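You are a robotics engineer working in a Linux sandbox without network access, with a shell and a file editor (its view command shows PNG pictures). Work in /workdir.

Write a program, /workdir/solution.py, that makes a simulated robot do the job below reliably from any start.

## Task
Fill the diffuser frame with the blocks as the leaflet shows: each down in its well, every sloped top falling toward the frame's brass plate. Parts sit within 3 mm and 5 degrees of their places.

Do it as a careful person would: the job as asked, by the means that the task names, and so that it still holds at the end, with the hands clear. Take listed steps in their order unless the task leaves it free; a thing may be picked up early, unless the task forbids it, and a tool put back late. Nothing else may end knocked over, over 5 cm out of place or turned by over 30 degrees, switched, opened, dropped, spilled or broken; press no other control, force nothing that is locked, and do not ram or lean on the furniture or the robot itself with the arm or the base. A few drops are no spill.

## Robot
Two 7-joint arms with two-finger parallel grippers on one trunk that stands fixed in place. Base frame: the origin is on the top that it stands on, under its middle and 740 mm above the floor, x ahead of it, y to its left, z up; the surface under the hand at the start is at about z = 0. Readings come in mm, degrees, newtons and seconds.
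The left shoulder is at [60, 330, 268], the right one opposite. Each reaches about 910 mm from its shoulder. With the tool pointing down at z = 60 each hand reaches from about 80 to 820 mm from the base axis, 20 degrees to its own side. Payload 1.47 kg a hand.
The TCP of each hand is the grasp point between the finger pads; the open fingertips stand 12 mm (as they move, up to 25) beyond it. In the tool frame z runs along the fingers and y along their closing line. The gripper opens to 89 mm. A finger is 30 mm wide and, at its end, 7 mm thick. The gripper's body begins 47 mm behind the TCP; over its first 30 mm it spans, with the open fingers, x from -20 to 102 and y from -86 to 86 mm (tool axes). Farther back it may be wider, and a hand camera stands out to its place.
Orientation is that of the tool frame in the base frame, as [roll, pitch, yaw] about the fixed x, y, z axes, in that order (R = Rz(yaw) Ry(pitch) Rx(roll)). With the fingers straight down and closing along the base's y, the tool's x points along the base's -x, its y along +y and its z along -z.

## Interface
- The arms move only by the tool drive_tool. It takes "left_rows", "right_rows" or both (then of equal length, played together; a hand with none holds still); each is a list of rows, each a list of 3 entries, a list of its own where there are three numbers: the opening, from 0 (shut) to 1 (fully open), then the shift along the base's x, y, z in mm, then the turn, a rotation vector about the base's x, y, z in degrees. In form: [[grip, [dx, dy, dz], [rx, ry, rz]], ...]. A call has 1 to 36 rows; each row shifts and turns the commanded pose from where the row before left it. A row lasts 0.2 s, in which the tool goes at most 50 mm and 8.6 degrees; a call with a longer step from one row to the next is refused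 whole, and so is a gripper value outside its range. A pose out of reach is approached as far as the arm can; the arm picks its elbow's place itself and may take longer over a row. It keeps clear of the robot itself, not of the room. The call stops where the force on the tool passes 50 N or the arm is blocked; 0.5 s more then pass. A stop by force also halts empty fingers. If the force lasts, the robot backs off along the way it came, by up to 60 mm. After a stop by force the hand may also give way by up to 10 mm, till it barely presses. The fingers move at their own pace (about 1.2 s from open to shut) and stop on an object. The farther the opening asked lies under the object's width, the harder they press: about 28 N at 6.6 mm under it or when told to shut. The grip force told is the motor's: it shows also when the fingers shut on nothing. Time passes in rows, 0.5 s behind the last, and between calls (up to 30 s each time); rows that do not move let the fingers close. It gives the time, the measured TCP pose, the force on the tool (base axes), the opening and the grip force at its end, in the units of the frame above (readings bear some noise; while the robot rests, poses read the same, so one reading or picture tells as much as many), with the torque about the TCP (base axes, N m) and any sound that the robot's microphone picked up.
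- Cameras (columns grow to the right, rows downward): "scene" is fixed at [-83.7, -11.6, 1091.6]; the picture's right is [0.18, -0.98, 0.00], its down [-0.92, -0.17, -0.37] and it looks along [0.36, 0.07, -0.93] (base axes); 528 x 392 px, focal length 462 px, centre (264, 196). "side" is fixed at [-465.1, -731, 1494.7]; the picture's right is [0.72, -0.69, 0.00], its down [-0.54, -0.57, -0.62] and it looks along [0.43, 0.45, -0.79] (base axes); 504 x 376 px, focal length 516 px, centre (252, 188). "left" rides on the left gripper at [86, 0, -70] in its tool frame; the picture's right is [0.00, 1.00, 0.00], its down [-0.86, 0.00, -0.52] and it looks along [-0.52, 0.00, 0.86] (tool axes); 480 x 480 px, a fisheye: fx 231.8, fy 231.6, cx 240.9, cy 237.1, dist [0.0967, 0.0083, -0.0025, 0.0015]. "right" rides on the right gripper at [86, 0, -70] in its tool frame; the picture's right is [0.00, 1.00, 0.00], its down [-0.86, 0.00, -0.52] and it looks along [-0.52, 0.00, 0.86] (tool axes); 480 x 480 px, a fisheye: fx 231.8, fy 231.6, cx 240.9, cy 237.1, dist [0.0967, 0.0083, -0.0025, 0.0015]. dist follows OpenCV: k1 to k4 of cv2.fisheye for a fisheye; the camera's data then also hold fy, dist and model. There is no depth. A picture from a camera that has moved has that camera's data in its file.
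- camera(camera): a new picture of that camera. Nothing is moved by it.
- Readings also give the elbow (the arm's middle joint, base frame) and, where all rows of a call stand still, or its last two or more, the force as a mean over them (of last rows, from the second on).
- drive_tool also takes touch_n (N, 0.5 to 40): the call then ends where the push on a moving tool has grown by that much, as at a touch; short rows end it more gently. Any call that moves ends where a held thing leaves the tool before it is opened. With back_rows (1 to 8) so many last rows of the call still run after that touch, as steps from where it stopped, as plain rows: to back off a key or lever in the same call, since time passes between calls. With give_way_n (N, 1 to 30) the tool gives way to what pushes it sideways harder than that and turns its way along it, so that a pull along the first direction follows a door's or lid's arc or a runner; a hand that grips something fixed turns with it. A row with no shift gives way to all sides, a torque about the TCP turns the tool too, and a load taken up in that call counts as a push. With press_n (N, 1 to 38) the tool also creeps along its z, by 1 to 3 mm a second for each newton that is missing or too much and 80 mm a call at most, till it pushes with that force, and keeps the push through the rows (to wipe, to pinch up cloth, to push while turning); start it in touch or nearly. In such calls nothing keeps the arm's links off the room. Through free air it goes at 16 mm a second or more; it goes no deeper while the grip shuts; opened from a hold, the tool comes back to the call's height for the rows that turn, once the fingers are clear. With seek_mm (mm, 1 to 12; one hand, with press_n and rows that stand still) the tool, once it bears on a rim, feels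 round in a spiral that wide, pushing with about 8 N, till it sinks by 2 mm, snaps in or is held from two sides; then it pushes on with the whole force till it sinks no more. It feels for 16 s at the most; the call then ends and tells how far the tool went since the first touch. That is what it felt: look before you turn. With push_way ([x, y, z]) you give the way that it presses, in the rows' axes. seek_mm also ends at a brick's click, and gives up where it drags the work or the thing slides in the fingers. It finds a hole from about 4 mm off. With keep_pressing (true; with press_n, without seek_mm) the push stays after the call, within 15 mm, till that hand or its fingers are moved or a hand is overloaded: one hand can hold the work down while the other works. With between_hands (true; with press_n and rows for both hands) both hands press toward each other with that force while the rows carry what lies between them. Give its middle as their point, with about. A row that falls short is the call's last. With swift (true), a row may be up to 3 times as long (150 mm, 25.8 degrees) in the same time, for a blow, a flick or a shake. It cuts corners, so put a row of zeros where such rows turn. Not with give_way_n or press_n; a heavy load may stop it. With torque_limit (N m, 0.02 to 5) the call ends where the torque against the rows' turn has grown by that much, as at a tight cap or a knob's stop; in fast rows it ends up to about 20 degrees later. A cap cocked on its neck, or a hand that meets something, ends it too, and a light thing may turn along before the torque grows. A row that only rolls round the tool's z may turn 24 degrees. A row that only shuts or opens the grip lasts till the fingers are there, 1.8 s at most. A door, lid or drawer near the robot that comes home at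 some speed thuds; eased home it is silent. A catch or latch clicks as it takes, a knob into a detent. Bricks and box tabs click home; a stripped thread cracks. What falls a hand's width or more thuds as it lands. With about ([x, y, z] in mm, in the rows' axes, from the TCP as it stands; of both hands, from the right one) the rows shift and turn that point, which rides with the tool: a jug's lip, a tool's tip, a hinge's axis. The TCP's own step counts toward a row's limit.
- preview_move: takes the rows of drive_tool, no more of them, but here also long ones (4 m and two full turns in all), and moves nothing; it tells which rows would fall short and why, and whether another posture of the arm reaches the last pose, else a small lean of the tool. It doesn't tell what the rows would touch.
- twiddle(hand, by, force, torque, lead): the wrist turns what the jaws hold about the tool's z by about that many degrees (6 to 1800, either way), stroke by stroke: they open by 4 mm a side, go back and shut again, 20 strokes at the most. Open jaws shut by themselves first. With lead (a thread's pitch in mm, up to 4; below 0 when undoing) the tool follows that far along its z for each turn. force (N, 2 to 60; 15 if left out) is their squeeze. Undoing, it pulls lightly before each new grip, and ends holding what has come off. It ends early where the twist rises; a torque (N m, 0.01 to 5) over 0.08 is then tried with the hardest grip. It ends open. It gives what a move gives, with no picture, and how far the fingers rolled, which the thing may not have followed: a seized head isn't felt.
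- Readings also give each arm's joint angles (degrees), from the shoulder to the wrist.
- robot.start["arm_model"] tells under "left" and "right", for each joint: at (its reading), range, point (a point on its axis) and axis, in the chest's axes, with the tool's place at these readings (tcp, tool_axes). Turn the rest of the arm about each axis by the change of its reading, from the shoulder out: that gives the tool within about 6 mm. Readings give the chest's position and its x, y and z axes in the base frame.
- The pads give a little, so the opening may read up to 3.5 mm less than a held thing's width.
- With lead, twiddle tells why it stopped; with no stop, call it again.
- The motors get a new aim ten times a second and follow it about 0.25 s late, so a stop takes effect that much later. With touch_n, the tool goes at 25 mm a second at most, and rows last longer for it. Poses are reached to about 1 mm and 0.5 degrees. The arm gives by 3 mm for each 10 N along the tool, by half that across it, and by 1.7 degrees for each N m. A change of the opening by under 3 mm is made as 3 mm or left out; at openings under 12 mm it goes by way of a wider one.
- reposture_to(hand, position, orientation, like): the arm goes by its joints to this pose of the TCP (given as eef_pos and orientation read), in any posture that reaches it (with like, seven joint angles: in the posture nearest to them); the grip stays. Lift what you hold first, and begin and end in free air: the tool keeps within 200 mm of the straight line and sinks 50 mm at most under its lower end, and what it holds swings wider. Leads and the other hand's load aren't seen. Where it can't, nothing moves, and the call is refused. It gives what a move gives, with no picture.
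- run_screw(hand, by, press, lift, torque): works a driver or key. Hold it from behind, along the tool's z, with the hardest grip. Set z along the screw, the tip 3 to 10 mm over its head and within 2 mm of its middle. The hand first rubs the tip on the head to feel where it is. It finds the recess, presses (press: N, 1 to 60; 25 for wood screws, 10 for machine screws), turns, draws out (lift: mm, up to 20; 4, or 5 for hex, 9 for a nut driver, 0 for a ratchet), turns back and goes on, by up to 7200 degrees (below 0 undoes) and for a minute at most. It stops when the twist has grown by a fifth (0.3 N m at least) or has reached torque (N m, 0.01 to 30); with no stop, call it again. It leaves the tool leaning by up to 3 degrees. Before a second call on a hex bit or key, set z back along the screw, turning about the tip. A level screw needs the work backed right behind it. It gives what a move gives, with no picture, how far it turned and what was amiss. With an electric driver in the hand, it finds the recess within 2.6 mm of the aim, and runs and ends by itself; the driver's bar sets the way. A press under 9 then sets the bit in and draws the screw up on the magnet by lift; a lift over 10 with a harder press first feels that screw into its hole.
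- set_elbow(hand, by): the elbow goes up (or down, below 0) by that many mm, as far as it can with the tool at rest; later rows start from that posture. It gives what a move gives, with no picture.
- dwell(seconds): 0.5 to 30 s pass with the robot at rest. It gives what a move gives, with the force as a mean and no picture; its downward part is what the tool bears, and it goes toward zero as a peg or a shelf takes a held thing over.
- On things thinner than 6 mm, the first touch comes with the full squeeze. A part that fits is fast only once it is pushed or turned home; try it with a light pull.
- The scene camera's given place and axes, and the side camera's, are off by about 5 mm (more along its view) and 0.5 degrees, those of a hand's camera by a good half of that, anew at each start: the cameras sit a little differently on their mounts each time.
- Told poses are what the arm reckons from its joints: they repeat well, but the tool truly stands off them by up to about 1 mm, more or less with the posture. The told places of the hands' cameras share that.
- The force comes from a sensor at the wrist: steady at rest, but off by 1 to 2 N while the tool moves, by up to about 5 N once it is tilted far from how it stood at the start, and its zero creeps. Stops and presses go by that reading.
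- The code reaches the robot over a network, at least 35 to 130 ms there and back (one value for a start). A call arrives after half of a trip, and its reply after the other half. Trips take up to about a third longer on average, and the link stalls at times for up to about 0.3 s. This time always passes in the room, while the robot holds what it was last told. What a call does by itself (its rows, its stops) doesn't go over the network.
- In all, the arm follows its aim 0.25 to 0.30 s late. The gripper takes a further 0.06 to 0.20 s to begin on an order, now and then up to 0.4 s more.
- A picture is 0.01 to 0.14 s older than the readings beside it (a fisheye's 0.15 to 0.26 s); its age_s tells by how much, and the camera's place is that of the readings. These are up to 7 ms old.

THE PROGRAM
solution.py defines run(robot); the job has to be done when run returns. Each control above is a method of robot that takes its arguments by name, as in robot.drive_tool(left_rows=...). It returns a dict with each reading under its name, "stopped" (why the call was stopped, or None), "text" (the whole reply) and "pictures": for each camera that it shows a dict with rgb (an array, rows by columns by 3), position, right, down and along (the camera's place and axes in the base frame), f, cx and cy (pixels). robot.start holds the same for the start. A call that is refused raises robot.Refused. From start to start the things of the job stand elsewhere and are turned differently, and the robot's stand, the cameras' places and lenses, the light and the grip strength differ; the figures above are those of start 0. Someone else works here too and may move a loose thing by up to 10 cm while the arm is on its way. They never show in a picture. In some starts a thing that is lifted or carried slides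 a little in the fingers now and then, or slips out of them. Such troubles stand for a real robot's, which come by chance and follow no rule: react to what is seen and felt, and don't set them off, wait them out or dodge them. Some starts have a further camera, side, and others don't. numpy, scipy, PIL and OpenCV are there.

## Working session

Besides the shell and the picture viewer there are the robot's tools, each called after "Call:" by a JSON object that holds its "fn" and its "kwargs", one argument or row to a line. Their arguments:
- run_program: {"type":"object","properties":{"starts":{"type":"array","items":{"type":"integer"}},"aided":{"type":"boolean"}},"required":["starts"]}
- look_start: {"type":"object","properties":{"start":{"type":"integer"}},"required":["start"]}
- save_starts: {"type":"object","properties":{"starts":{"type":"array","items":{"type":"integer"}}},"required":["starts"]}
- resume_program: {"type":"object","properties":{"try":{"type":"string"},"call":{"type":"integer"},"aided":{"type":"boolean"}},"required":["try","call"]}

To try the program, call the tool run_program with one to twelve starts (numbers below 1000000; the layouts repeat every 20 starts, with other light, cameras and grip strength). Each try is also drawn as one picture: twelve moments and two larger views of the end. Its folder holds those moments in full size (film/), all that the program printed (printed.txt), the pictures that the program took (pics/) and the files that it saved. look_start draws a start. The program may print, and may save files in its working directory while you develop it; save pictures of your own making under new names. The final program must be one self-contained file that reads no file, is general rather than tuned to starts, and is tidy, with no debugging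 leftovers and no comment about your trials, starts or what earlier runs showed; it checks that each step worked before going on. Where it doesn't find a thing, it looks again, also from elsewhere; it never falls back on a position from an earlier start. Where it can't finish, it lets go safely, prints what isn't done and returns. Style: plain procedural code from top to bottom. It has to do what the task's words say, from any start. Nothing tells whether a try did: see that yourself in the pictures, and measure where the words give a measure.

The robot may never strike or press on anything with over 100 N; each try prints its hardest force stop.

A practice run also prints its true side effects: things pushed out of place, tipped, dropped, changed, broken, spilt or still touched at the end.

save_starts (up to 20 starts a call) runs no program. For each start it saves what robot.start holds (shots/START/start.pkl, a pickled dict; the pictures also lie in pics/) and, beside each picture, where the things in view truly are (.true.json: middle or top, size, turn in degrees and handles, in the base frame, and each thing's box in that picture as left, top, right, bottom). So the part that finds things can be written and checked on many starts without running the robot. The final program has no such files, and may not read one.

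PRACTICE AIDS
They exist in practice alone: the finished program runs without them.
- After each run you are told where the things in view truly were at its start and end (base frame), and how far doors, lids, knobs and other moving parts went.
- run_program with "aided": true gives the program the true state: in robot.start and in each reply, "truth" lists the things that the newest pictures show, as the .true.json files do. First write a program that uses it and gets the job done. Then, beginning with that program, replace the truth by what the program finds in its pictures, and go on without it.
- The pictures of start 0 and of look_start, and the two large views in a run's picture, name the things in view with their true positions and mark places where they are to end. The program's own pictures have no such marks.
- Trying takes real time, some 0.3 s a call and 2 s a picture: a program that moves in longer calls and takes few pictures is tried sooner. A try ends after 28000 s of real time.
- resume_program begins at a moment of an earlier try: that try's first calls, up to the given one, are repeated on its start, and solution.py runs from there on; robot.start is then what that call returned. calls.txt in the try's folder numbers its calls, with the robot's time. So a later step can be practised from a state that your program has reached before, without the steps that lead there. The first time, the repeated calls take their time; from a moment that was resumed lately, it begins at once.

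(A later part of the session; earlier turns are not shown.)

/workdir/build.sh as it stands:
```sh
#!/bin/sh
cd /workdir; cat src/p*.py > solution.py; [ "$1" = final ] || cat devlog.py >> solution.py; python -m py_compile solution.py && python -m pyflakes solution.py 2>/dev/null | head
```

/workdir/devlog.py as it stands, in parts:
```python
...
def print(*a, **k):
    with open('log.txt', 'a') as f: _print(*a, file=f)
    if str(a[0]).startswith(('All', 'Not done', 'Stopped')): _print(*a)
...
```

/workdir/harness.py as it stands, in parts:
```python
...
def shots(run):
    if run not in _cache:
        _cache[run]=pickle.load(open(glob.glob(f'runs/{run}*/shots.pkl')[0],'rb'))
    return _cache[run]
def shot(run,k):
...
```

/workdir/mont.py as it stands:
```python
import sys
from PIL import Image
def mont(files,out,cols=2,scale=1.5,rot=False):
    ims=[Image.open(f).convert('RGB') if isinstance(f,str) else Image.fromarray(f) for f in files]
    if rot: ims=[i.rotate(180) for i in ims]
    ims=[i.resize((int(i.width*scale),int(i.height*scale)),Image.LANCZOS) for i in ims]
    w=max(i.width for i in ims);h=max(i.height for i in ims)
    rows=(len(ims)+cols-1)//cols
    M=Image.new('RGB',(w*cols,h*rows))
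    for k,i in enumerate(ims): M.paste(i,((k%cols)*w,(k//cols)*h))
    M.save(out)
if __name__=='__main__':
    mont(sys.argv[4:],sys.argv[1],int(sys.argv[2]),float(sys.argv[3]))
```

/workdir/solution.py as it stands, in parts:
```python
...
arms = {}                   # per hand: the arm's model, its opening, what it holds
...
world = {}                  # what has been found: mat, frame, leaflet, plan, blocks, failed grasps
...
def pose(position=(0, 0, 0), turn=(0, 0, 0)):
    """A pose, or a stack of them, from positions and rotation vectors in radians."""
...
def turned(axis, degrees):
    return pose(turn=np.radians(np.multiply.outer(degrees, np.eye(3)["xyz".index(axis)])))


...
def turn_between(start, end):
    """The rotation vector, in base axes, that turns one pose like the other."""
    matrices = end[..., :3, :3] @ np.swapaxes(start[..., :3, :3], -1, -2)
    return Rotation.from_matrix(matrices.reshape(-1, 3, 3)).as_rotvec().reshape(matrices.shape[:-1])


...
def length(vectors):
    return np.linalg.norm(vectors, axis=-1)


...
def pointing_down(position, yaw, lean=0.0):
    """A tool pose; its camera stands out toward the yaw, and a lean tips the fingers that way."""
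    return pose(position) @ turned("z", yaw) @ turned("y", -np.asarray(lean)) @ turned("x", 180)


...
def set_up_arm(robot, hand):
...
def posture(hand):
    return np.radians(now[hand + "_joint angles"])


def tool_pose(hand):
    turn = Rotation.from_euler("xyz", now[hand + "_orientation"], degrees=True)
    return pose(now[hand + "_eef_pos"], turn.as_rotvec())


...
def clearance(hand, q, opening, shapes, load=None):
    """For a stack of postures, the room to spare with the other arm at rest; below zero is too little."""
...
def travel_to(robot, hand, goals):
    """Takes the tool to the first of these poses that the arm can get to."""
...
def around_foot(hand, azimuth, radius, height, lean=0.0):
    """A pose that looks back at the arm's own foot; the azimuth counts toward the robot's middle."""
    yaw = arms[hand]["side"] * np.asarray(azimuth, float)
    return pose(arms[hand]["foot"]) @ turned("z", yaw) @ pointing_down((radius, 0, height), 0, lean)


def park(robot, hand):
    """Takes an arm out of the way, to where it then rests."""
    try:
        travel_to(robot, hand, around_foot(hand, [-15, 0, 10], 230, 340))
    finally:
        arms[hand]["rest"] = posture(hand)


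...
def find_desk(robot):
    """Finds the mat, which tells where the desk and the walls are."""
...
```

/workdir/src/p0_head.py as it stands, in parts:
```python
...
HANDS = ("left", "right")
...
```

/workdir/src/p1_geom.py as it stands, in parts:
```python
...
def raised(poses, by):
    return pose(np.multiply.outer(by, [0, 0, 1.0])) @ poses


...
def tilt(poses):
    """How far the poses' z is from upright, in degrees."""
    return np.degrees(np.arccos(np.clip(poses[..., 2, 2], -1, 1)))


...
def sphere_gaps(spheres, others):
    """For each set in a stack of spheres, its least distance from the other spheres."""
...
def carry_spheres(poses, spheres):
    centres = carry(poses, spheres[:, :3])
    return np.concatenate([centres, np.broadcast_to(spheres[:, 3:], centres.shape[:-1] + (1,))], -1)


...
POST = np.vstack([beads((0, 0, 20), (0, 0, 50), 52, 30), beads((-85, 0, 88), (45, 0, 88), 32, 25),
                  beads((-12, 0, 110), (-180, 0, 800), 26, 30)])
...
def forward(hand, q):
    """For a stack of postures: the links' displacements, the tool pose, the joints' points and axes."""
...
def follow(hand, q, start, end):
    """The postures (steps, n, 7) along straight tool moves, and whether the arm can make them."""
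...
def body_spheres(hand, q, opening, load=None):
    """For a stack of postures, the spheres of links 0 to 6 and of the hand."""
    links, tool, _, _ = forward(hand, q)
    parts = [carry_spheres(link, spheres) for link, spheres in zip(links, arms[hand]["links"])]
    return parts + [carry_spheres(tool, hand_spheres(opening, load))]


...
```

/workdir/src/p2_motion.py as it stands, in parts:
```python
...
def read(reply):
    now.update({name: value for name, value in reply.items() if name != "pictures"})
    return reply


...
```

```bash
cd /workdir && sed -n '/^\[ 9[6-9][0-9]/,$p' runs/013_start29/log.txt | cut -c1-230 | grep -v "survey done\|tour" | head -70; echo; cat runs/014_start29/printed.txt | cut -c1-600 | head -40; tail -30 runs/014_start29/solution.py
```

```text
[ 969| 912]    confirm #106 True blue None (282.7 -351.0 60.4) yaw 167.6 tilt 0.0 score 0.78 n 102 rolled [0.68]  | true [283.0, -351.0, 61.0] yaw 167.0 tilt 0 err [-0.3, 0.0, -0.6]
[ 977| 916]    confirm #107 True blue None (282.7 -350.8 60.4) yaw 167.0 tilt 0.0 score 0.75 n 204 rolled [0.66]  | true [283.0, -351.0, 61.0] yaw 167.0 tilt 0 err [-0.3, 0.2, -0.6]
[ 993| 927]    grip #108 moved 0.5 [0.7, 0.6] (328.0 56.7 249.7) yaw -90.0 tilt 0.2  | true [328.0, 57.0, 250.0] yaw -90.0 tilt 0 err [0.0, -0.3, -0.3]
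[ 993| 927]    frame moved 1.0 score 0.41 n 119 (328.6 101.1 8.4) yaw -90.1 tilt 0.0  | true [329.0, 102.0, 22.0] yaw -90.0 tilt 0 err [-0.4, -0.9, 0.4]
[1000| 932]    grip #109 moved 0.2 [0.68, 0.6] (328.3 54.8 177.1) yaw -90.2 tilt 0.4  | true [328.0, 56.0, 177.0] yaw -90.0 tilt 1 err [0.3, -1.2, 0.1]
[1000| 932]    frame moved 0.8 score 0.38 n 68 (329.2 100.6 8.4) yaw -90.1 tilt 0.0  | true [329.0, 102.0, 22.0] yaw -90.0 tilt 0 err [0.2, -1.4, 0.4]
[1008| 937]    drive off [-0.0, -0.4, 1.1] F [-1.1, 0.1, -1.4] w 40.0 None
[1012| 940]    confirm #110 True blue None (328.7 54.4 80.8) yaw -89.6 tilt 0.0 score 0.70 n 53 rolled [0.43]  | true [329.0, 56.0, 81.0] yaw -90.0 tilt 0 err [-0.3, -1.6, -0.2]
[1012| 944] MOVE blue right (74.1 -206.4 20.0) yaw -88.3 tilt 90.0 lean 45>45 along depth 34 open 60 cost -2.9 -> (332.8 -154.0 8.0) yaw 0.0 tilt 0.0
[1022| 949]    confirm #111 True blue None (74.8 -207.8 20.0) yaw -88.6 tilt 90.0 score 0.85 n 74 rolled [0.66]  | true [74.0, -207.0, 20.0] yaw 6.0 tilt 90 err [0.8, -0.8, -0.0]
[1030| 954]    confirm #112 True blue None (74.9 -207.7 20.0) yaw -95.8 tilt 90.0 score 0.84 n 148 rolled [0.69]  | true [74.0, -207.0, 20.0] yaw 6.0 tilt 90 err [0.9, -0.7, -0.0]
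[1033| 955] GET CLEAR right Trouble('the right hand did not get down: out of reach')
Looking again: the right hand did not get down: out of reach
        blue (74.8 -206.6 20.0) yaw -102.7 tilt 90.0  | true [74.0, -207.0, 20.0] yaw 6.0 tilt 90 err [0.8, 0.4, -0.0]
[1085| 998] MOVE blue right (74.8 -206.6 20.0) yaw -102.7 tilt 90.0 lean 30>60 along depth 22 open 60 cost -2.1 -> (332.8 -154.0 8.0) yaw 0.0 tilt 0.0
[1105|1007]    confirm #125 True blue None (72.8 -207.8 20.0) yaw -94.2 tilt 90.0 score 0.75 n 102 rolled [0.58]  | true [74.0, -207.0, 20.0] yaw 6.0 tilt 90 err [-1.2, -0.8, -0.0]
[1113|1011]    confirm #126 True blue None (72.7 -207.7 20.0) yaw -90.6 tilt 90.0 score 0.57 n 204 rolled [0.47]  | true [74.0, -207.0, 20.0] yaw 6.0 tilt 90 err [-1.3, -0.7, -0.0]
[1116|1012] GET CLEAR right Trouble('the right hand did not get down: out of reach')
Looking again: the right hand did not get down: out of reach
        blue (74.3 -206.7 20.0) yaw -89.3 tilt 90.0  | true [74.0, -207.0, 20.0] yaw 6.0 tilt 90 err [0.3, 0.3, -0.0]
[1170|1054] MOVE blue right (74.3 -206.7 20.0) yaw -89.3 tilt 90.0 lean 74>16 along depth 36 open 60 cost -2.1 -> (332.8 -154.0 8.0) yaw 0.0 tilt 0.0
[1180|1075] GET CLEAR right Trouble('no way found for the right arm')
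Looking again: no way found for the right arm
        blue (74.7 -206.6 20.0) yaw -86.9 tilt 90.0  | true [74.0, -207.0, 20.0] yaw 6.0 tilt 90 err [0.7, 0.4, -0.0]
[1241|1116] MOVE blue right (74.7 -206.6 20.0) yaw -86.9 tilt 90.0 lean 45>45 along depth 34 open 60 cost -1.4 -> (332.8 -154.0 8.0) yaw 0.0 tilt 0.0
[1257|1122]    confirm #151 True blue None (74.9 -207.8 20.0) yaw -86.5 tilt 90.0 score 0.86 n 74 rolled [0.67]  | true [74.0, -207.0, 20.0] yaw 6.0 tilt 90 err [0.9, -0.8, -0.0]
[1265|1126]    confirm #152 True blue None (74.7 -207.6 20.0) yaw -102.5 tilt 90.0 score 0.83 n 148 rolled [0.68]  | true [74.0, -207.0, 20.0] yaw 6.0 tilt 90 err [0.7, -0.6, -0.0]
[1267|1127] GET CLEAR right Trouble('the right hand did not get down: out of reach')
Looking again: the right hand did not get down: out of reach
        blue (75.2 -206.7 20.0) yaw -132.6 tilt 90.0  | true [74.0, -207.0, 20.0] yaw 6.0 tilt 90 err [1.2, 0.3, -0.0]
[1321|1167] MOVE blue right (75.2 -206.7 20.0) yaw -132.6 tilt 90.0 lean 45>45 along depth 65 open 60 cost -0.9 -> (332.8 -154.0 8.0) yaw 0.0 tilt 0.0
[1332|1171]    REFUSED reposture_to it found no way there; nothing moved {'position': [69.0, -206.0, 218.0], 'like': [121.0, -52.0, 18.0, 163.0, -17.0, 101.0, 136.0]} [-14.0, -49.0, -0.0, 137.0, -0.0, 92.0, 1.0]
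[1332|1171]    REFUSED reposture_to it found no way there; nothing moved {'position': [69.0, -206.0, 218.0], 'like': [121.0, -52.0, 18.0, 163.0, -17.0, 101.0, 136.0]} [-14.0, -49.0, -0.0, 137.0, -0.0, 92.0, 1.0]
[1332|1171]    REFUSED reposture_to it found no way there; nothing moved {'position': [69.0, -206.0, 218.0], 'like': [121.0, -52.0, 18.0, 163.0, -17.0, 101.0, 136.0]} [-14.0, -49.0, -0.0, 137.0, -0.0, 92.0, 1.0]
[1332|1171]    REFUSED reposture_to it found no way there; nothing moved {'position': [69.0, -206.0, 218.0], 'like': [121.0, -52.0, 18.0, 163.0, -17.0, 101.0, 136.0]} [-14.0, -49.0, -0.0, 137.0, -0.0, 92.0, 1.0]
[1332|1171] GET CLEAR right Trouble('no way found for the right arm')
Looking again: no way found for the right arm
        blue (74.4 -206.5 20.0) yaw -107.3 tilt 90.0  | true [74.0, -207.0, 20.0] yaw 6.0 tilt 90 err [0.4, 0.5, -0.0]
[1378|1208] MOVE blue right (74.4 -206.5 20.0) yaw -107.3 tilt 90.0 lean 30>60 along depth 22 open 60 cost -0.6 -> (332.8 -154.0 8.0) yaw 0.0 tilt 0.0
[1396|1215]    confirm #177 True blue None (73.0 -207.7 20.0) yaw -98.0 tilt 90.0 score 0.75 n 102 rolled [0.58]  | true [74.0, -207.0, 20.0] yaw 6.0 tilt 90 err [-1.0, -0.7, -0.0]
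[1404|1219]    confirm #178 True blue None (72.9 -207.6 20.0) yaw -87.3 tilt 90.0 score 0.59 n 204 rolled [0.48]  | true [74.0, -207.0, 20.0] yaw 6.0 tilt 90 err [-1.1, -0.6, -0.0]
[1407|1220] GET CLEAR right Trouble('the right hand did not get down: out of reach')
Looking again: the right hand did not get down: out of reach
        blue (74.8 -206.6 20.0) yaw -84.5 tilt 90.0  | true [74.0, -207.0, 20.0] yaw 6.0 tilt 90 err [0.8, 0.4, -0.0]
[1455|1257] MOVE blue right (74.8 -206.6 20.0) yaw -84.5 tilt 90.0 lean 74>16 along depth 36 open 60 cost -0.6 -> (332.8 -154.0 8.0) yaw 0.0 tilt 0.0
[1465|1278] GET CLEAR right Trouble('no way found for the right arm')
Stopped: no way found for the right arm
Not done: these blocks are not in their wells: 1 blue.
[1465|1281] end

[[-175.0, -116.0, -175.0, -3.0, -175.0, -95.0, -175.0], [175.0, 118.0, 175.0, 181.0, 175.0, 178.0, 175.0]]
20 {'stopped': None} ['stopped', 'text', 'right hand would fall short', 'truth', 'pictures'] right hand would fall short: row 18, 19, 20 (row 18: the arm would meet the robot's body; short by 8.0 mm and 0.0 degrees; no clear posture reaches the last pose from here; it does with the tool turned by [-1.0, -15.0, 0.0] degrees about the base axes)
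20 {'stopped': None} ['stopped', 'text', 'right hand would fall short', 'truth', 'pictures'] right hand would fall short: row 18, 19, 20 (row 18: the arm would meet the robot's body; short by 5.0 mm and 0.0 degrees; no clear posture reaches the last pose from here; it does with the tool turned by [-13.0, 1.0, -8.0] degrees about the base axes)
Traceback (most recent call last):
  File "solution.py", line 1739, in run
    travel(robot, 'right', np.radians(q))
    ~~~~~~^^^^^^^^^^^^^^^^^^^^^^^^^^^^^^^
  File "solution.py", line 535, in travel
    raise Trouble(f"no way found for the {hand} arm")
<run_path>.Trouble: no way found for the right arm
    for hand in HANDS:
        set_up_arm(robot, hand)
    try:
        find_desk(robot)
        for hand in HANDS:
            park(robot, hand)
        survey(robot)
        fill_frame(robot)
        for hand in HANDS:
            park(robot, hand)
    except (Trouble, robot.Refused) as trouble:
        print(f"Stopped: {trouble}")
    seated = [block["colour"] for block in world["blocks"] if block["well"]]
    left = [f"{COUNT[colour] - seated.count(colour)} {colour}" for colour in COLOURS if seated.count(colour) < COUNT[colour]]
    print(f"Not done: these blocks are not in their wells: {', '.join(left)}." if left else "All blocks are in their wells.")

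def run(robot):
    world.update(blocks=[], failed=[], tours=0)
    read(robot.start)
    for hand in HANDS: set_up_arm(robot, hand)
    find_desk(robot)
    for hand in HANDS: park(robot, hand)
    print(np.degrees(arms['right']['limits']).round(0).tolist())
    for q, z in (([136.2, -42.5, 7.9, 157.8, -18.5, 102.8, 148.0], 30), ([149.9, -56.0, -8.7, 159.0, -21.1, 103.8, -27.1], 30), ([79.0, -76.4, -25.8, 149.1, -10.4, 110.0, 71.8], 100)):
        travel(robot, 'right', np.radians(q))
        set_fingers(robot, 'right', 60)
        tool = tool_pose('right')
        rows = rows_to('right', raised(tool, z - tool[2, 3]), 10)
        r = robot.preview_move(right_rows=rows)
        print(len(rows), {k: v for k, v in r.items() if k in ('stopped',)}, list(r)[:30], r['text'][:900])
```

```bash
cd /workdir && cat > t_dbg.py <<'EOF'
exec(open('harness.py').read())
shot('013_start29',111)
def gaps(q,opening=60,hand='right'):
    parts=body_spheres(hand,q[None],opening)
    out={}
    for i in (4,5,6,7):
        for j in range(i-1):
            g=sphere_gaps(parts[i],parts[j])[0]
            if g<45: out[i,j]=round(g)
        g=sphere_gaps(parts[i],POST)[0]
        if g<60: out[i,'post']=round(g)
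    return out
for q,zs in (([136.2, -42.5, 7.9, 157.8, -18.5, 102.8, 148.0],(80,60,50,30)), ([149.9, -56.0, -8.7, 159.0, -21.1, 103.8, -27.1],(80,60,50,30))):
    q=np.radians(q); T=forward('right',q[None])[1]
    print(T[0].round(2))
    for z in zs:
        p,g=follow('right',q[None],T,raised(T,z-T[0,2,3]))
        print(z,np.degrees(p[-1,0]).round(),gaps(p[-1,0]))
print(gaps(np.radians([121.0, -52.0, 18.0, 163.0, -17.0, 101.0, 136.0])))
print(gaps(np.radians([76,-89.5,-43,170,-28,102,73])))
# smallest gaps reached in runs
rows=[]
for d in sorted(glob.glob('runs/01[0-3]_start*')):
    S=pickle.load(open(d+'/shots.pkl','rb'))
    for k,sh in enumerate(S):
        h=sh['cam']
        if h in HANDS:
            q=np.radians(sh['now'][h+'_joint angles']); g=gaps(q,sh['now'][h+'_gripper_width'],h)
            g={a:b for a,b in g.items() if a[1] in (0,1,2,'post') and a!=(4,2)}
            if g: rows.append((min(g.values()),d[5:],k,h,np.degrees(q).round().tolist(),g))
for r in sorted(rows,key=lambda r:r[0])[:30]: print(*r)
EOF
python t_dbg.py
```

```text
[[   0.7   -0.1    0.7   37.1]
 [  -0.1   -1.    -0.1 -202.6]
 [   0.7    0.    -0.7  221.4]
 [   0.     0.     0.     1. ]]
80 [134. -21.   8. 170. -21.  71. 161.] {(4, 2): 26, (7, 0): 33}
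60 [133. -15.   8. 170. -23.  66. 163.] {(4, 2): 26, (7, 0): 33}
50 [132. -12.   8. 170. -24.  63. 165.] {(4, 2): 26, (7, 0): 33}
30 [131.  -6.   8. 170. -27.  58. 168.] {(4, 2): 26, (7, 0): 27}
[[  -0.9    0.1    0.5   30.2]
 [   0.1    1.    -0.1 -201.7]
 [  -0.5    0.    -0.9  224.1]
 [   0.     0.     0.     1. ]]
80 [148. -41. -16. 177. -29.  72. -20.] {(4, 2): 25, (7, 0): 32}
60 [147. -35. -17. 178. -31.  65. -18.] {(4, 2): 24, (7, 0): 31}
50 [147. -32. -18. 178. -32.  62. -17.] {(4, 2): 24, (7, 0): 32}
30 [146. -24. -19. 178. -35.  54. -15.] {(4, 2): 24, (7, 0): 28}
{(4, 2): 26, (7, 1): 13, (7, 2): 40}
{(4, 2): 26, (7, 0): 30, (7, 1): 34}
21 012_start11 92 right [67.0, 17.0, 11.0, 126.0, -10.0, 67.0, -6.0] {(7, 'post'): 21}
22 012_start18 102 right [34.0, -54.0, -22.0, 164.0, -14.0, 84.0, -161.0] {(7, 1): 22}
23 013_start19 113 right [79.0, -76.0, -26.0, 149.0, -10.0, 110.0, 72.0] {(7, 1): 23}
23 013_start29 72 left [74.0, -9.0, 5.0, 155.0, 2.0, 33.0, 50.0] {(7, 'post'): 23}
24 013_start17 69 left [-115.0, -29.0, 11.0, 176.0, 55.0, 64.0, -148.0] {(5, 1): 24}
25 011_start8 60 left [72.0, 0.0, 3.0, 150.0, 2.0, 27.0, -16.0] {(7, 'post'): 25}
25 012_start17 72 left [-114.0, -28.0, 10.0, 176.0, 54.0, 64.0, -147.0] {(5, 1): 25}
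26 013_start19 127 right [84.0, -65.0, -11.0, 147.0, -14.0, 113.0, -12.0] {(7, 1): 26}
26 013_start29 125 right [150.0, -56.0, -9.0, 159.0, -21.0, 104.0, -27.0] {(7, 1): 26}
27 011_start8 63 right [66.0, 15.0, 12.0, 124.0, -9.0, 71.0, -6.0] {(7, 'post'): 27}
27 013_start29 177 right [150.0, -56.0, -9.0, 159.0, -21.0, 104.0, -27.0] {(7, 1): 27}
28 011_start6 105 right [75.0, 15.0, 2.0, 124.0, -7.0, 71.0, -8.0] {(7, 'post'): 28}
29 013_start19 128 right [64.0, -70.0, -3.0, 173.0, -10.0, 91.0, -25.0] {(7, 0): 29, (7, 1): 30}
30 010_start0 112 right [76.0, 4.0, 6.0, 141.0, -26.0, 36.0, -76.0] {(7, 'post'): 30}
30 013_start19 114 right [76.0, -90.0, -43.0, 170.0, -28.0, 102.0, 73.0] {(7, 0): 30, (7, 1): 35}
30 013_start29 111 right [136.0, -42.0, 8.0, 158.0, -18.0, 103.0, 148.0] {(7, 1): 30}
30 013_start29 151 right [136.0, -43.0, 8.0, 158.0, -18.0, 103.0, 148.0] {(7, 1): 30}
30 013_start29 178 right [147.0, -42.0, -15.0, 177.0, -28.0, 72.0, -20.0] {(7, 0): 30}
31 012_start14 37 left [29.0, -69.0, -32.0, 160.0, -28.0, 93.0, -164.0] {(7, 1): 31}
31 013_start29 112 right [133.0, -21.0, 10.0, 170.0, -21.0, 71.0, 161.0] {(7, 0): 31}
31 013_start29 126 right [148.0, -42.0, -16.0, 177.0, -29.0, 72.0, -20.0] {(7, 0): 31}
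31 013_start29 152 right [132.0, -21.0, 10.0, 170.0, -21.0, 71.0, 161.0] {(7, 0): 31}
32 011_start3 72 right [75.0, -20.0, 3.0, 169.0, -61.0, 27.0, -68.0] {(7, 'post'): 32}
32 011_start6 140 right [-18.0, -44.0, 32.0, 175.0, 35.0, 78.0, 9.0] {(7, 0): 32}
33 010_start12 37 left [-20.0, -51.0, 17.0, 158.0, 10.0, 87.0, 165.0] {(7, 1): 33, (7, 2): 41}
33 010_start9 133 right [136.0, -40.0, 7.0, 162.0, -19.0, 96.0, 151.0] {(7, 1): 33}
33 010_start9 134 right [133.0, -21.0, 9.0, 170.0, -21.0, 71.0, 160.0] {(7, 0): 33}
33 013_start29 74 left [78.0, -28.0, 2.0, 175.0, -1.0, 33.0, -100.0] {(7, 'post'): 33}
34 011_start6 139 right [7.0, -53.0, -1.0, 164.0, 15.0, 95.0, 30.0] {(7, 0): 41, (7, 1): 34}
34 013_start36 74 left [82.0, -27.0, 2.0, 176.0, -29.0, 32.0, -73.0] {(7, 'post'): 34}
```

```bash
cd /workdir && ./build.sh && cat >> solution.py <<'EOF'

def run(robot):
    import re
    world.update(blocks=[], failed=[], tours=0)
    read(robot.start)
    for hand in HANDS: set_up_arm(robot, hand)
    find_desk(robot)
    for hand in HANDS: park(robot, hand)
    rnd = np.random.default_rng(1); out = []
    hand = 'right'; foot = arms[hand]['foot']
    for az0 in (-30, 20, 60):
        travel_to(robot, hand, around_foot(hand, [az0, az0 + 10], 290, 290))
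        T0 = tool_pose(hand); q0 = posture(hand); n = 0
        for _ in range(3000):
            az = az0 + rnd.uniform(-30, 35); z = rnd.choice([25, 25, 60, 100, 160, 230])
            a = pose(foot) @ turned('z', az) @ pointing_down((rnd.uniform(260, 300), 0, z), rnd.uniform(-170, 170), rnd.choice([0, 0, 15, -15, 30, -30, 45, -45, 60, -60]))
            aim = foot + np.append(rnd.uniform(-70, 70, 2), 0) if az0 < 60 or rnd.random() < 0.5 else np.append(rnd.uniform(-70, 70, 2), 0)
            d = (aim - a[:3, 3]) * (1, 1, 0); d /= length(d)
            p, g = follow(hand, q0[None], T0[None], a[None])
            op = rnd.choice([50, 60, 60, 89])
            if not g[0] or clearance(hand, p[:, 0], op, []).min() < 25: continue
            rows = [[op / 89, list(a[:3, 3] - T0[:3, 3]), list(np.degrees(turn_between(T0, a)))]] + [[op / 89, list(d * 8), [0, 0, 0]]] * 32
            r = robot.preview_move(right_rows=rows)
            out.append(dict(q0=q0, T0=T0, a=a, d=d, op=op, text=r['text'])); n += 1
            if n >= 90: break
    pickle.dump(out, open('probe.pkl', 'wb'))
EOF
```

```text
(no output)
```

Call:
{"fn": "run_program", "kwargs": {
  "starts": [29],
  "aided": true
}}

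```text
start 29: the program ran to its end; ended at 52 s after 276 calls; force stops 0; side effects: none; picture: runs/015_start29/film.png
truly, at the start (base frame, mm): diffuser block middle [224.0, -93.0, 31.0], turned -94.0 degrees; diffuser block middle [319.0, 382.0, 44.0], turned 89.0 degrees; diffuser block middle [319.0, -178.0, 56.0], turned 6.0 degrees; diffuser block middle [319.0, 297.0, 31.0], turned -175.0 degrees; diffuser block middle [122.0, -2.0, 20.0], turned -118.0 degrees; diffuser block middle [431.0, -70.0, 44.0], turned -70.0 degrees; diffuser block middle [74.0, -207.0, 20.0], turned 6.0 degrees; diffuser block middle [224.0, 382.0, 31.0], turned -93.0 degrees; diffuser block middle [414.0, 382.0, 69.0], turned -6.0 degrees; diffuser block middle [414.0, -178.0, 56.0], turned -177.0 degrees; diffuser block middle [319.0, 467.0, 56.0], turned -94.0 degrees; diffuser block middle [224.0, 297.0, 31.0], turned -174.0 degrees; diffuser block middle [283.0, -351.0, 61.0], turned 167.0 degrees; diffuser block middle [168.0, 515.0, 44.0], turned 92.0 degrees; diffuser block middle [319.0, -93.0, 31.0], turned -180.0 degrees; diffuser leaflet middle [574.0, 102.0, 133.0], turned -90.0 degrees
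truly, at the end (base frame, mm): diffuser block middle [224.0, -93.0, 31.0], turned -94.0 degrees; diffuser block middle [319.0, 382.0, 44.0], turned 89.0 degrees; diffuser block middle [319.0, -178.0, 56.0], turned 6.0 degrees; diffuser block middle [319.0, 297.0, 31.0], turned -175.0 degrees; diffuser block middle [122.0, -2.0, 20.0], turned -118.0 degrees; diffuser block middle [431.0, -70.0, 44.0], turned -70.0 degrees; diffuser block middle [74.0, -207.0, 20.0], turned 6.0 degrees; diffuser block middle [224.0, 382.0, 31.0], turned -93.0 degrees; diffuser block middle [414.0, 382.0, 69.0], turned -6.0 degrees; diffuser block middle [414.0, -178.0, 56.0], turned -177.0 degrees; diffuser block middle [319.0, 467.0, 56.0], turned -94.0 degrees; diffuser block middle [224.0, 297.0, 31.0], turned -174.0 degrees; diffuser block middle [283.0, -351.0, 61.0], turned 167.0 degrees; diffuser block middle [168.0, 515.0, 44.0], turned 92.0 degrees; diffuser block middle [319.0, -93.0, 31.0], turned -180.0 degrees; diffuser frame middle [328.0, 102.0, 22.0], turned -90.0 degrees
```

```bash
cd /workdir && ./build.sh && cat > t_dbg.py <<'EOF'
exec(open('harness.py').read())
import re
shot('013_start29',111)
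P=pickle.load(open('runs/015_start29/probe.pkl','rb'))
def gaps(q,opening=60,hand='right'):
    parts=body_spheres(hand,q[None],opening)
    out={}
    for i in (4,5,6,7):
        for j in range(i-1):
            g=sphere_gaps(parts[i],parts[j])[0]
            if g<70 and (i,j) not in ((4,2),(6,4),(5,3)): out[i,j]=round(g)
        g=sphere_gaps(parts[i],POST)[0]
        if g<70: out[i,'post']=round(g)
    return out
from collections import Counter
C=Counter(); R=[]
for p in P:
    m=re.search(r'\(row (\d+): ([^;]*); short by ([\d.]+) mm and ([\d.]+)',p['text'])
    C[m and m[2]]+=1
    if m and 'body' in m[2] and int(m[1])>1:
        s=8*(int(m[1])-1)-float(m[3]); T=pose(p['d']*s)@p['a']
        q,g=follow('right',p['q0'][None],p['T0'][None],p['a'][None]); q,g=follow('right',q[-1],p['a'][None],T[None]); q=q[-1,0]
        G=gaps(q,p['op']); R.append((T,q,p['op'],G,g[0],float(m[3])))
print(C, len(R)); print(P[3]['text'])
pickle.dump(R,open('/tmp/R.pkl','wb'))
for T,q,op,G,g,sh in sorted(R,key=lambda r:-min(r[3].values(),default=99))[:70]:
    f=np.linalg.inv(T)@np.array([60,-330,T[2,3]+60,1])
    print(T[:3,3].round(),'lean %.0f'%tilt(T@turned('x',180)),op,np.degrees(q).round(),G,g,f[:3].round(),sh)
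EOF
python t_dbg.py
```

```text
Counter({"the arm would meet the robot's body": 206, 'joint 2, 4 at its end (1 is at the shoulder)': 25, 'joint 4 at its end (1 is at the shoulder)': 21, None: 10, 'joint 4, 7 at its end (1 is at the shoulder)': 4, 'the arm would meet the other arm': 3, 'joint 2, 4, 7 at its end (1 is at the shoulder)': 1}) 206
right hand would fall short: row 23, 24, 25, 26, 27, 28, 29, 30, 31, 32, 33 (row 23: the arm would meet the robot's body; short by 4.0 mm and 0.0 degrees; no clear posture reaches the last pose from here)
[ 166. -414.   60.] lean 60 50 [-53.   5. -30. 159.  28.  75.   6.] {(7, 0): 45, (7, 5): 64} True [-70. 131.   1.] 8.0
[ 192. -384.   60.] lean 60 60 [ -9.   5.  32. 160. -31.  75.  -7.] {(7, 0): 44, (7, 5): 63} True [ -65. -140.   -7.] 8.0
[ 150. -440.  230.] lean 15 89 [-44. -99.  -9. 171.  -6.  93. -16.] {(6, 1): 65, (7, 1): 39, (7, 2): 49, (7, 5): 62} True [-113.  -51.  -92.] 4.0
[ 201. -309.   25.] lean 60 60 [ -4.  15. -32. 158.  38.  72.  -1.] {(7, 0): 39, (7, 5): 64} True [-64. 140. -10.] 6.0
[ 187. -275.   60.] lean 45 89 [  3. -12. -16. 167.  21.  66.  17.] {(7, 0): 38, (7, 5): 62} True [-80. 128.  -5.] 9.0
[ 178. -366.  160.] lean 30 50 [ 16. -49.  -6. 166. -16.  91. -19.] {(7, 0): 38, (7, 1): 43, (7, 5): 62} True [-94. -98. -15.] 7.0
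[ 137. -216.   25.] lean 45 50 [ 38.  -4. -21. 169.  29.  56.  12.] {(7, 0): 38, (7, 5): 63} True [-65. 134. -19.] 9.0
[ 185. -343.  100.] lean 15 60 [-27. -64.   8. 181.  15.  76.  26.] {(5, 1): 39, (5, 2): 49, (6, 1): 62, (6, 2): 67, (7, 0): 37, (7, 1): 46, (7, 2): 57, (7, 5): 61} False [-94.  95. -37.] 5.0
[ 142. -258.  230.] lean 0 50 [ 52. -87.  -5. 166.  -5. 101.  -3.] {(7, 0): 58, (7, 1): 37, (7, 2): 49, (7, 5): 64} True [-106.  -24.  -60.] 3.0
[ 167. -238.  230.] lean 15 50 [  46. -100.   -1.  172.   -3.   93.    7.] {(6, 1): 63, (7, 1): 35, (7, 2): 60, (7, 5): 63} True [-121.    5.  -95.] 6.0
[ 193. -305.  100.] lean 45 60 [-10. -29. -26. 170.  15.  73.  30.] {(7, 0): 34, (7, 1): 45, (7, 5): 61} True [-62. 132. -23.] 10.0
[ 122. -450.  230.] lean 15 60 [-49. -99.   2. 171.  -7.  95.  35.] {(6, 1): 62, (7, 1): 33, (7, 2): 56, (7, 5): 60} True [-105.   54.  -90.] 7.0
[ 195. -396.   60.] lean 60 60 [-52.   0. -29. 166.  36.  71.  10.] {(7, 0): 33, (7, 5): 63} True [-45. 150. -42.] 10.0
[ 145. -419.  160.] lean 45 60 [-61. -40.  44. 160.   2.  90. 143.] {(7, 0): 33, (7, 1): 38, (7, 2): 45, (7, 5): 61} True [99. 93. 14.] 6.0
[ 176. -442.  230.] lean 15 50 [-13. -75.  -5. 165. -19.  92. -82.] {(7, 1): 32, (7, 5): 58} True [  43. -149.  -74.] 3.0
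[ 193. -300.   25.] lean 60 60 [-56. -40. 118. 155.  14.  66. 141.] {(5, 2): 69, (7, 0): 32, (7, 5): 61} True [ 85. 119.  27.] 4.0
[ 157. -431.  100.] lean 60 60 [-59. -33.  77. 167.  -4.  72. 140.] {(5, 1): 57, (5, 2): 36, (6, 2): 68, (7, 0): 32, (7, 1): 47, (7, 5): 60} True [ 53. 141. -29.] 9.0
[ 213. -276.  230.] lean 30 50 [ 24. -80. -34. 166.  -4.  87. -81.] {(7, 1): 32, (7, 5): 58} True [  -1. -159.  -70.] 5.0
[ 194. -340.  230.] lean 15 50 [   4. -100.  -14.  170.   -8.   96.  -26.] {(6, 1): 63, (7, 1): 32, (7, 2): 41, (7, 5): 61} True [-92. -75. -87.] 8.0
[ 181. -329.  160.] lean 45 60 [  3. -34.  29. 161.  -5.  90. -29.] {(7, 0): 31, (7, 1): 36, (7, 2): 57, (7, 5): 61} True [-95. -95.  10.] 6.0
[ 104. -443.  160.] lean 45 60 [-33. -30.  -4. 160. -15.  93. -14.] {(7, 0): 31, (7, 1): 36, (7, 5): 63} True [-96. -94.  11.] 4.0
[ 191. -335.   25.] lean 60 50 [-33.  16.   0. 152.  18.  71.   4.] {(7, 0): 31, (7, 5): 64} True [-94. 101.  43.] 8.0
[ 202. -340.  100.] lean 45 60 [-44. -30.  -8. 172.  25.  75.  27.] {(5, 1): 69, (7, 0): 31, (7, 1): 39, (7, 5): 61} True [-47. 142. -38.] 6.0
[ 185. -494.   25.] lean 0 60 [-67. -26.  25. 181.  25.  25. 127.] {(4, 1): 65, (5, 1): 31, (5, 2): 37, (6, 1): 56, (6, 2): 57, (7, 5): 60} False [162. 126. -60.] 6.0
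[ 172. -290.  160.] lean 60 50 [ 38. -15.  20. 155. -14.  96. -16.] {(7, 0): 31, (7, 1): 35, (7, 5): 62} True [-84. -99.  26.] 7.0
[ 141. -454.  160.] lean 0 60 [-66. -80.   9. 176.   9.  83. 104.] {(4, 'post'): 29, (5, 1): 66, (5, 2): 65, (6, 1): 65, (7, 0): 47, (7, 1): 31, (7, 2): 38, (7, 5): 58} True [ 58. 136. -60.] 7.0
[ 242. -324.   25.] lean 45 89 [  18.  -24.  -69.  179.   30.   36. -145.] {(5, 0): 53, (5, 1): 29, (5, 2): 51, (7, 0): 38, (7, 5): 61} True [  -3. -171.  -88.] 3.0
[ 138. -443.  230.] lean 30 50 [-70. -61. -17. 161.  10.  96.  56.] {(4, 'post'): 61, (7, 1): 29, (7, 2): 59, (7, 5): 59} True [-55. 134. -37.] 3.0
[ 216. -271.  160.] lean 45 60 [ 62. -61.  20. 178. -23.  82. -59.] {(5, 1): 40, (5, 2): 43, (6, 1): 52, (6, 2): 54, (7, 0): 41, (7, 1): 29, (7, 5): 59} True [   6. -152.  -91.] 3.0
[ 197. -247.  230.] lean 30 50 [ 29. -89.  33. 169.   6.  87.  69.] {(7, 1): 29, (7, 2): 51, (7, 5): 58} True [-27. 147. -85.] 5.0
[ 152. -384.   60.] lean 60 50 [-26.   9.   7. 153.  -6.  78.  -1.] {(7, 0): 28, (7, 5): 64} True [-103.  -34.   58.] 11.0
[ 178. -525.   25.] lean 15 89 [-42. -22. -31. 180. -75.  17. -88.] {(5, 1): 28, (6, 1): 36, (7, 5): 58} False [ 168. -127. -107.] 3.0
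[ 164. -258.  230.] lean 45 50 [  44.  -62.  -45.  158.    1.   98. -115.] {(7, 0): 60, (7, 1): 28, (7, 5): 58} True [  69. -121.  -16.] 7.0
[ 158. -229.  230.] lean 30 60 [ 76. -59.   7. 161. -17.  98. -50.] {(7, 0): 70, (7, 1): 28, (7, 2): 57, (7, 5): 60} True [ -46. -140.  -43.] 6.0
[ 116. -198.   25.] lean 30 89 [ 42. -22.  -4. 179.  29.  47.  25.] {(5, 1): 34, (5, 2): 51, (7, 0): 28, (7, 5): 62} True [-58. 140. -36.] 6.0
[ 129. -446.  100.] lean 15 60 [-73. -67.  -9. 183.   4.  73.  52.] {(4, 1): 67, (4, 'post'): 39, (5, 1): 34, (5, 2): 47, (6, 1): 55, (7, 0): 27, (7, 1): 30, (7, 5): 59} False [-60. 127. -46.] 6.0
[ 175. -514.   25.] lean 15 60 [-40. -25. -23. 181. -62.  24. -72.] {(5, 1): 27, (5, 2): 67, (6, 1): 40, (6, 2): 70, (7, 5): 58} False [ 107. -176.  -91.] 5.0
[ 156. -218.  230.] lean 0 60 [  61.  -76.   -7.  164.   -7.   92. -103.] {(7, 1): 27, (7, 2): 66, (7, 5): 58} True [  57. -136.  -60.] 7.0
[ 189. -321.  160.] lean 0 50 [ 11. -88.  -6. 178.  -6.  90. -16.] {(5, 1): 60, (5, 2): 65, (6, 1): 48, (7, 0): 59, (7, 1): 27, (7, 2): 59, (7, 5): 63} True [-119.  -50.  -60.] 6.0
[ 175. -319.  230.] lean 60 60 [ 32. -25.  13. 151. -15. 110. -20.] {(7, 0): 49, (7, 1): 26, (7, 2): 59, (7, 5): 62} True [-83. -99.  23.] 7.0
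[ 136. -313.  230.] lean 15 89 [ 16. -75.  -3. 162.  -1. 108.   7.] {(7, 0): 52, (7, 1): 26, (7, 2): 32, (7, 5): 63} True [-91.   6. -38.] 3.0
[ 135. -260.  230.] lean 0 89 [ 36. -89.   3. 166.   3. 102.  -9.] {(6, 1): 68, (7, 0): 69, (7, 1): 26, (7, 2): 26, (7, 5): 63} True [-103.   -5.  -60.] 9.0
[ 218. -344.  230.] lean 60 60 [-33. -52. -37. 166.  22.  94.  56.] {(7, 1): 26, (7, 2): 43, (7, 5): 59} True [-31. 153. -66.] 10.0
[ 182. -376.  160.] lean 0 89 [-10. -88. -10. 178. -10.  90.  15.] {(5, 1): 59, (5, 2): 67, (6, 1): 48, (7, 1): 26, (7, 2): 60, (7, 5): 63} True [-130.    9.  -60.] 7.0
[ 161. -223.  160.] lean 15 60 [  77.  -98.   -6.  182.  -20.   92. -107.] {(5, 1): 36, (5, 2): 53, (6, 1): 37, (6, 2): 61, (7, 0): 47, (7, 1): 26, (7, 2): 55, (7, 5): 58} False [  88. -101.  -86.] 7.0
[ 200. -253.  230.] lean 30 60 [ 37. -79.  26. 168.  -4.  87.  84.] {(7, 1): 26, (7, 2): 56, (7, 5): 58} True [-17. 151. -79.] 7.0
[ 150. -391.   60.] lean 60 60 [-42.   8. -12. 154.  11.  78.   2.] {(7, 0): 25, (7, 5): 64} True [-98.  58.  50.] 8.0
[ 172. -278.   60.] lean 15 60 [ 13. -53.   1. 185.   9.  62.  21.] {(4, 1): 62, (5, 1): 25, (5, 2): 40, (6, 1): 48, (6, 2): 57, (7, 0): 41, (7, 1): 54, (7, 5): 62} False [-110.   75.  -33.] 8.0
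[ 180. -304.  230.] lean 45 60 [ -9. -47. -21. 158.  13. 102.  41.] {(7, 0): 54, (7, 1): 25, (7, 2): 40, (7, 5): 60} True [-67. 118. -18.] 5.0
[ 182. -277.  100.] lean 30 60 [ 25. -60.  46. 178.  15.  73. 118.] {(4, 1): 59, (5, 1): 27, (5, 2): 25, (6, 1): 44, (6, 2): 42, (7, 0): 27, (7, 1): 32, (7, 2): 62, (7, 5): 59} True [ 54. 130. -38.] 4.0
[ 213. -343.   25.] lean 15 50 [  29.  -35.  -54.  178.  -36.   48. -144.] {(5, 1): 47, (6, 1): 65, (7, 0): 25, (7, 1): 46, (7, 5): 61} True [157. -45. -20.] 3.0
[ 183. -356.   60.] lean 15 50 [  7. -53. -12. 184. -19.  63. -17.] {(4, 1): 62, (5, 1): 25, (5, 2): 47, (6, 1): 43, (6, 2): 61, (7, 0): 43, (7, 1): 56, (7, 5): 62} False [-108.  -82.  -33.] 6.0
[ 170. -277.  160.] lean 30 60 [ 13. -64.  41. 168.  12.  89. 122.] {(5, 2): 64, (6, 1): 64, (6, 2): 64, (7, 0): 32, (7, 1): 25, (7, 2): 26, (7, 5): 59} True [ 87. 102. -19.] 8.0
[ 112. -231.  160.] lean 45 50 [ 44. -30.  -9. 160.   9.  93.  17.] {(7, 0): 25, (7, 1): 31, (7, 5): 62} True [-99.  78.  14.] 9.0
[ 216. -384.  100.] lean 30 50 [ 11. -58.  11. 183. -20.  67. -60.] {(4, 1): 65, (5, 1): 24, (5, 2): 30, (6, 1): 39, (6, 2): 43, (7, 0): 37, (7, 1): 43, (7, 5): 59} False [   6. -160.  -73.] 3.0
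[ 151. -417.   25.] lean 45 50 [-51.  -2. -24. 166.  22.  59.   9.] {(7, 0): 24, (7, 5): 63} True [-88. 108.   4.] 9.0
[ 251. -349.   25.] lean 60 89 [-43.   5. -21. 174.  69.  62.   0.] {(5, 0): 45, (5, 1): 24, (5, 2): 58, (6, 0): 65, (7, 0): 35, (7, 5): 64} True [   7.  152. -132.] 8.0
[ 189. -343.  160.] lean 15 60 [  10.  -83.  -34.  173.  -19.   91. -100.] {(6, 1): 63, (7, 0): 36, (7, 1): 24, (7, 2): 56, (7, 5): 58} True [  63. -120.  -45.] 4.0
[ 207. -340.  160.] lean 0 50 [-11. -80.   7. 177.   7.  83.  83.] {(5, 1): 66, (5, 2): 66, (6, 1): 64, (7, 0): 47, (7, 1): 24, (7, 2): 53, (7, 5): 58} True [ -2. 147. -60.] 5.0
[ 121. -214.  100.] lean 60 60 [ 70. -17.  53. 167. -18.  77. -24.] {(5, 1): 65, (5, 2): 62, (5, 'post'): 60, (6, 'post'): 50, (7, 0): 24, (7, 1): 41, (7, 5): 62} True [ -53. -131.  -28.] 7.0
[ 227. -296.  230.] lean 45 50 [-22. -66. -22. 169.  23.  90.  71.] {(7, 1): 24, (7, 2): 31, (7, 5): 58} True [  6. 156. -91.] 3.0
[ 109. -226.  160.] lean 45 60 [ 49. -53.  54. 163.   8.  91. 129.] {(5, 2): 64, (6, 1): 69, (6, 2): 68, (6, 'post'): 32, (7, 0): 24, (7, 1): 28, (7, 2): 28, (7, 5): 60} True [84. 99. -1.] 8.0
[ 152. -222.  160.] lean 15 50 [ 73. -72.  -1. 175. -14.  86. -57.] {(6, 1): 68, (7, 0): 44, (7, 1): 24, (7, 2): 67, (7, 5): 59} True [ -35. -140.  -53.] 10.0
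[ 108. -228.  100.] lean 60 60 [ 48.  -1. -11. 155.  13.  85.   7.] {(7, 0): 24, (7, 1): 61, (7, 5): 63} True [-93.  77.  41.] 5.0
[ 112. -215.  160.] lean 0 50 [ 64. -89.   2. 178.   2.  90.  -2.] {(5, 1): 59, (5, 2): 62, (6, 1): 46, (6, 2): 63, (7, 0): 67, (7, 1): 24, (7, 2): 46, (7, 5): 64} True [-126.    1.  -60.] 4.0
[ 138. -403.  230.] lean 30 50 [ -16.  -68.  -36.  157.   -9.  104. -123.] {(7, 0): 46, (7, 1): 23, (7, 2): 67, (7, 5): 59} True [ 99. -71. -12.] 8.0
[ 187. -408.  230.] lean 30 60 [-60. -64. -11. 163.  17.  95.  62.] {(7, 1): 23, (7, 2): 35, (7, 5): 59} True [-20. 148. -58.] 3.0
[ 213. -361.  160.] lean 45 89 [ -21.  -66.  -50.  173.   -2.   79. -108.] {(7, 0): 32, (7, 1): 23, (7, 5): 58} True [  22. -153.  -63.] 5.0
[ 159. -190.  160.] lean 60 89 [  35.  -62.  -62.  177.    3.   75. -112.] {(5, 1): 60, (5, 2): 67, (7, 0): 32, (7, 1): 23, (7, 2): 66, (7, 5): 58} True [  15. -155.  -94.] 3.0
[ 177. -283.  160.] lean 0 60 [ 23. -89.  -1. 178.  -1.  90.  -4.] {(5, 1): 58, (5, 2): 63, (6, 1): 46, (6, 2): 66, (7, 0): 64, (7, 1): 23, (7, 2): 51, (7, 5): 64} True [-125.  -12.  -60.] 6.0
```

```bash
cd /workdir && cat > t_dbg.py <<'EOF'
exec(open('harness.py').read())
from scipy.optimize import least_squares
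shot('013_start29',111)
R=pickle.load(open('/tmp/R.pkl','rb'))
D=[r for r in R if r[4]]
print(len(D))
Q=np.array([r[1] for r in D]); OP=np.array([r[2] for r in D])
links,tool,_,_=forward('right',Q)
parts=body_spheres('right',Q,60)
trunk=np.concatenate(parts[:3],1)
arm=sphere_gaps(np.concatenate(parts[5:7],1),trunk); post=sphere_gaps(np.concatenate(parts[2:],1),POST)
hand=np.array([sphere_gaps(body_spheres('right',q[None],o)[7],t[None])[0] for q,o,t in zip(Q,OP,trunk)])
print('hand gap pct',np.percentile(hand,[0,10,25,50,75,90,100]))
o=np.argsort(-hand)
print('arm-limited',[(round(a),round(h),round(p)) for a,h,p in zip(arm[o],hand[o],post[o]) if min(a,p)<h])
sel=(arm>30)&(post>30)
def env(p):
    return np.array([[p[0],p[1],p[2],p[3]],[p[0],-p[1],p[2],p[3]],[p[4],0,p[5],p[6]],[p[7],0,p[8],p[9]],[p[10],p[11],p[12],p[13]],[p[10],-p[11],p[12],p[13]]])
def res(p): return np.minimum(sphere_gaps(carry_spheres(tool[sel],env(p)),trunk[sel]),hand[sel]-12)
rnd=np.random.default_rng(0); out=[]
for k in range(40):
    p0=np.array([0,50,-50,50,80,-70,35,-10,-110,55,0,35,0,35.])+rnd.normal(0,12,14)
    r=least_squares(lambda p:np.r_[res(p),(p-p0)/40],p0,loss='soft_l1',f_scale=3); out.append((r.cost,r.x))
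for c,p in sorted(out,key=lambda o:o[0])[:4]:
    e=res(p); print(round(c),env(p).round().tolist(),np.percentile(e,[0,5,25,50,75,95,100]))
EOF
python t_dbg.py
```

```text
151
hand gap pct [-23.6  11.9  18.6  25.4  38.3 165.  221.5]
arm-limited [(204, 222, 5), (205, 218, -32), (128, 218, -10), (171, 209, -19), (137, 208, 3), (178, 208, -37), (132, 208, -7), (166, 205, 3), (142, 205, -37), (129, 201, -12), (119, 183, -24), (140, 183, -4), (202, 182, 9), (199, 180, 8), (128, 168, -8), (147, 165, -12), (160, 162, 3), (94, 158, -8), (89, 156, -25), (96, 155, 2), (128, 148, -9), (90, 147, -14), (150, 145, -11), (91, 142, -23), (128, 135, -32), (142, 124, -39), (31, 121, -9), (66, 119, -17), (19, 111, 43), (15, 89, 114), (132, 87, -13), (76, 75, 3), (14, 53, 160), (29, 38, 204), (24, 35, 245), (62, 33, 31), (65, 31, 7), (25, 27, 167), (20, 22, 39), (97, 21, 20)]
1003 [[2.0, 78.0, -47.0, 25.0], [2.0, -78.0, -47.0, 25.0], [117.0, 0.0, -74.0, 17.0], [-10.0, 0.0, -112.0, 70.0], [0.0, 51.0, 4.0, 33.0], [0.0, -51.0, 4.0, 33.0]] [-42.3  -9.7  -2.9  -0.1   3.9   9.4  16.1]
1003 [[2.0, 77.0, -48.0, 26.0], [2.0, -77.0, -48.0, 26.0], [117.0, 0.0, -74.0, 17.0], [-9.0, 0.0, -112.0, 71.0], [0.0, 51.0, 4.0, 34.0], [0.0, -51.0, 4.0, 34.0]] [-42.3  -9.6  -2.9  -0.1   3.8   9.3  16.1]
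1003 [[2.0, 77.0, -48.0, 26.0], [2.0, -77.0, -48.0, 26.0], [117.0, 0.0, -74.0, 17.0], [-15.0, 0.0, -110.0, 66.0], [0.0, 51.0, 4.0, 34.0], [0.0, -51.0, 4.0, 34.0]] [-42.3  -9.6  -2.9  -0.1   3.7   9.3  16.1]
1007 [[2.0, 77.0, -48.0, 26.0], [2.0, -77.0, -48.0, 26.0], [108.0, 0.0, -73.0, 23.0], [-11.0, 0.0, -111.0, 69.0], [0.0, 51.0, 4.0, 33.0], [0.0, -51.0, 4.0, 33.0]] [-42.3  -9.6  -2.9  -0.1   4.    9.4  16.1]
```

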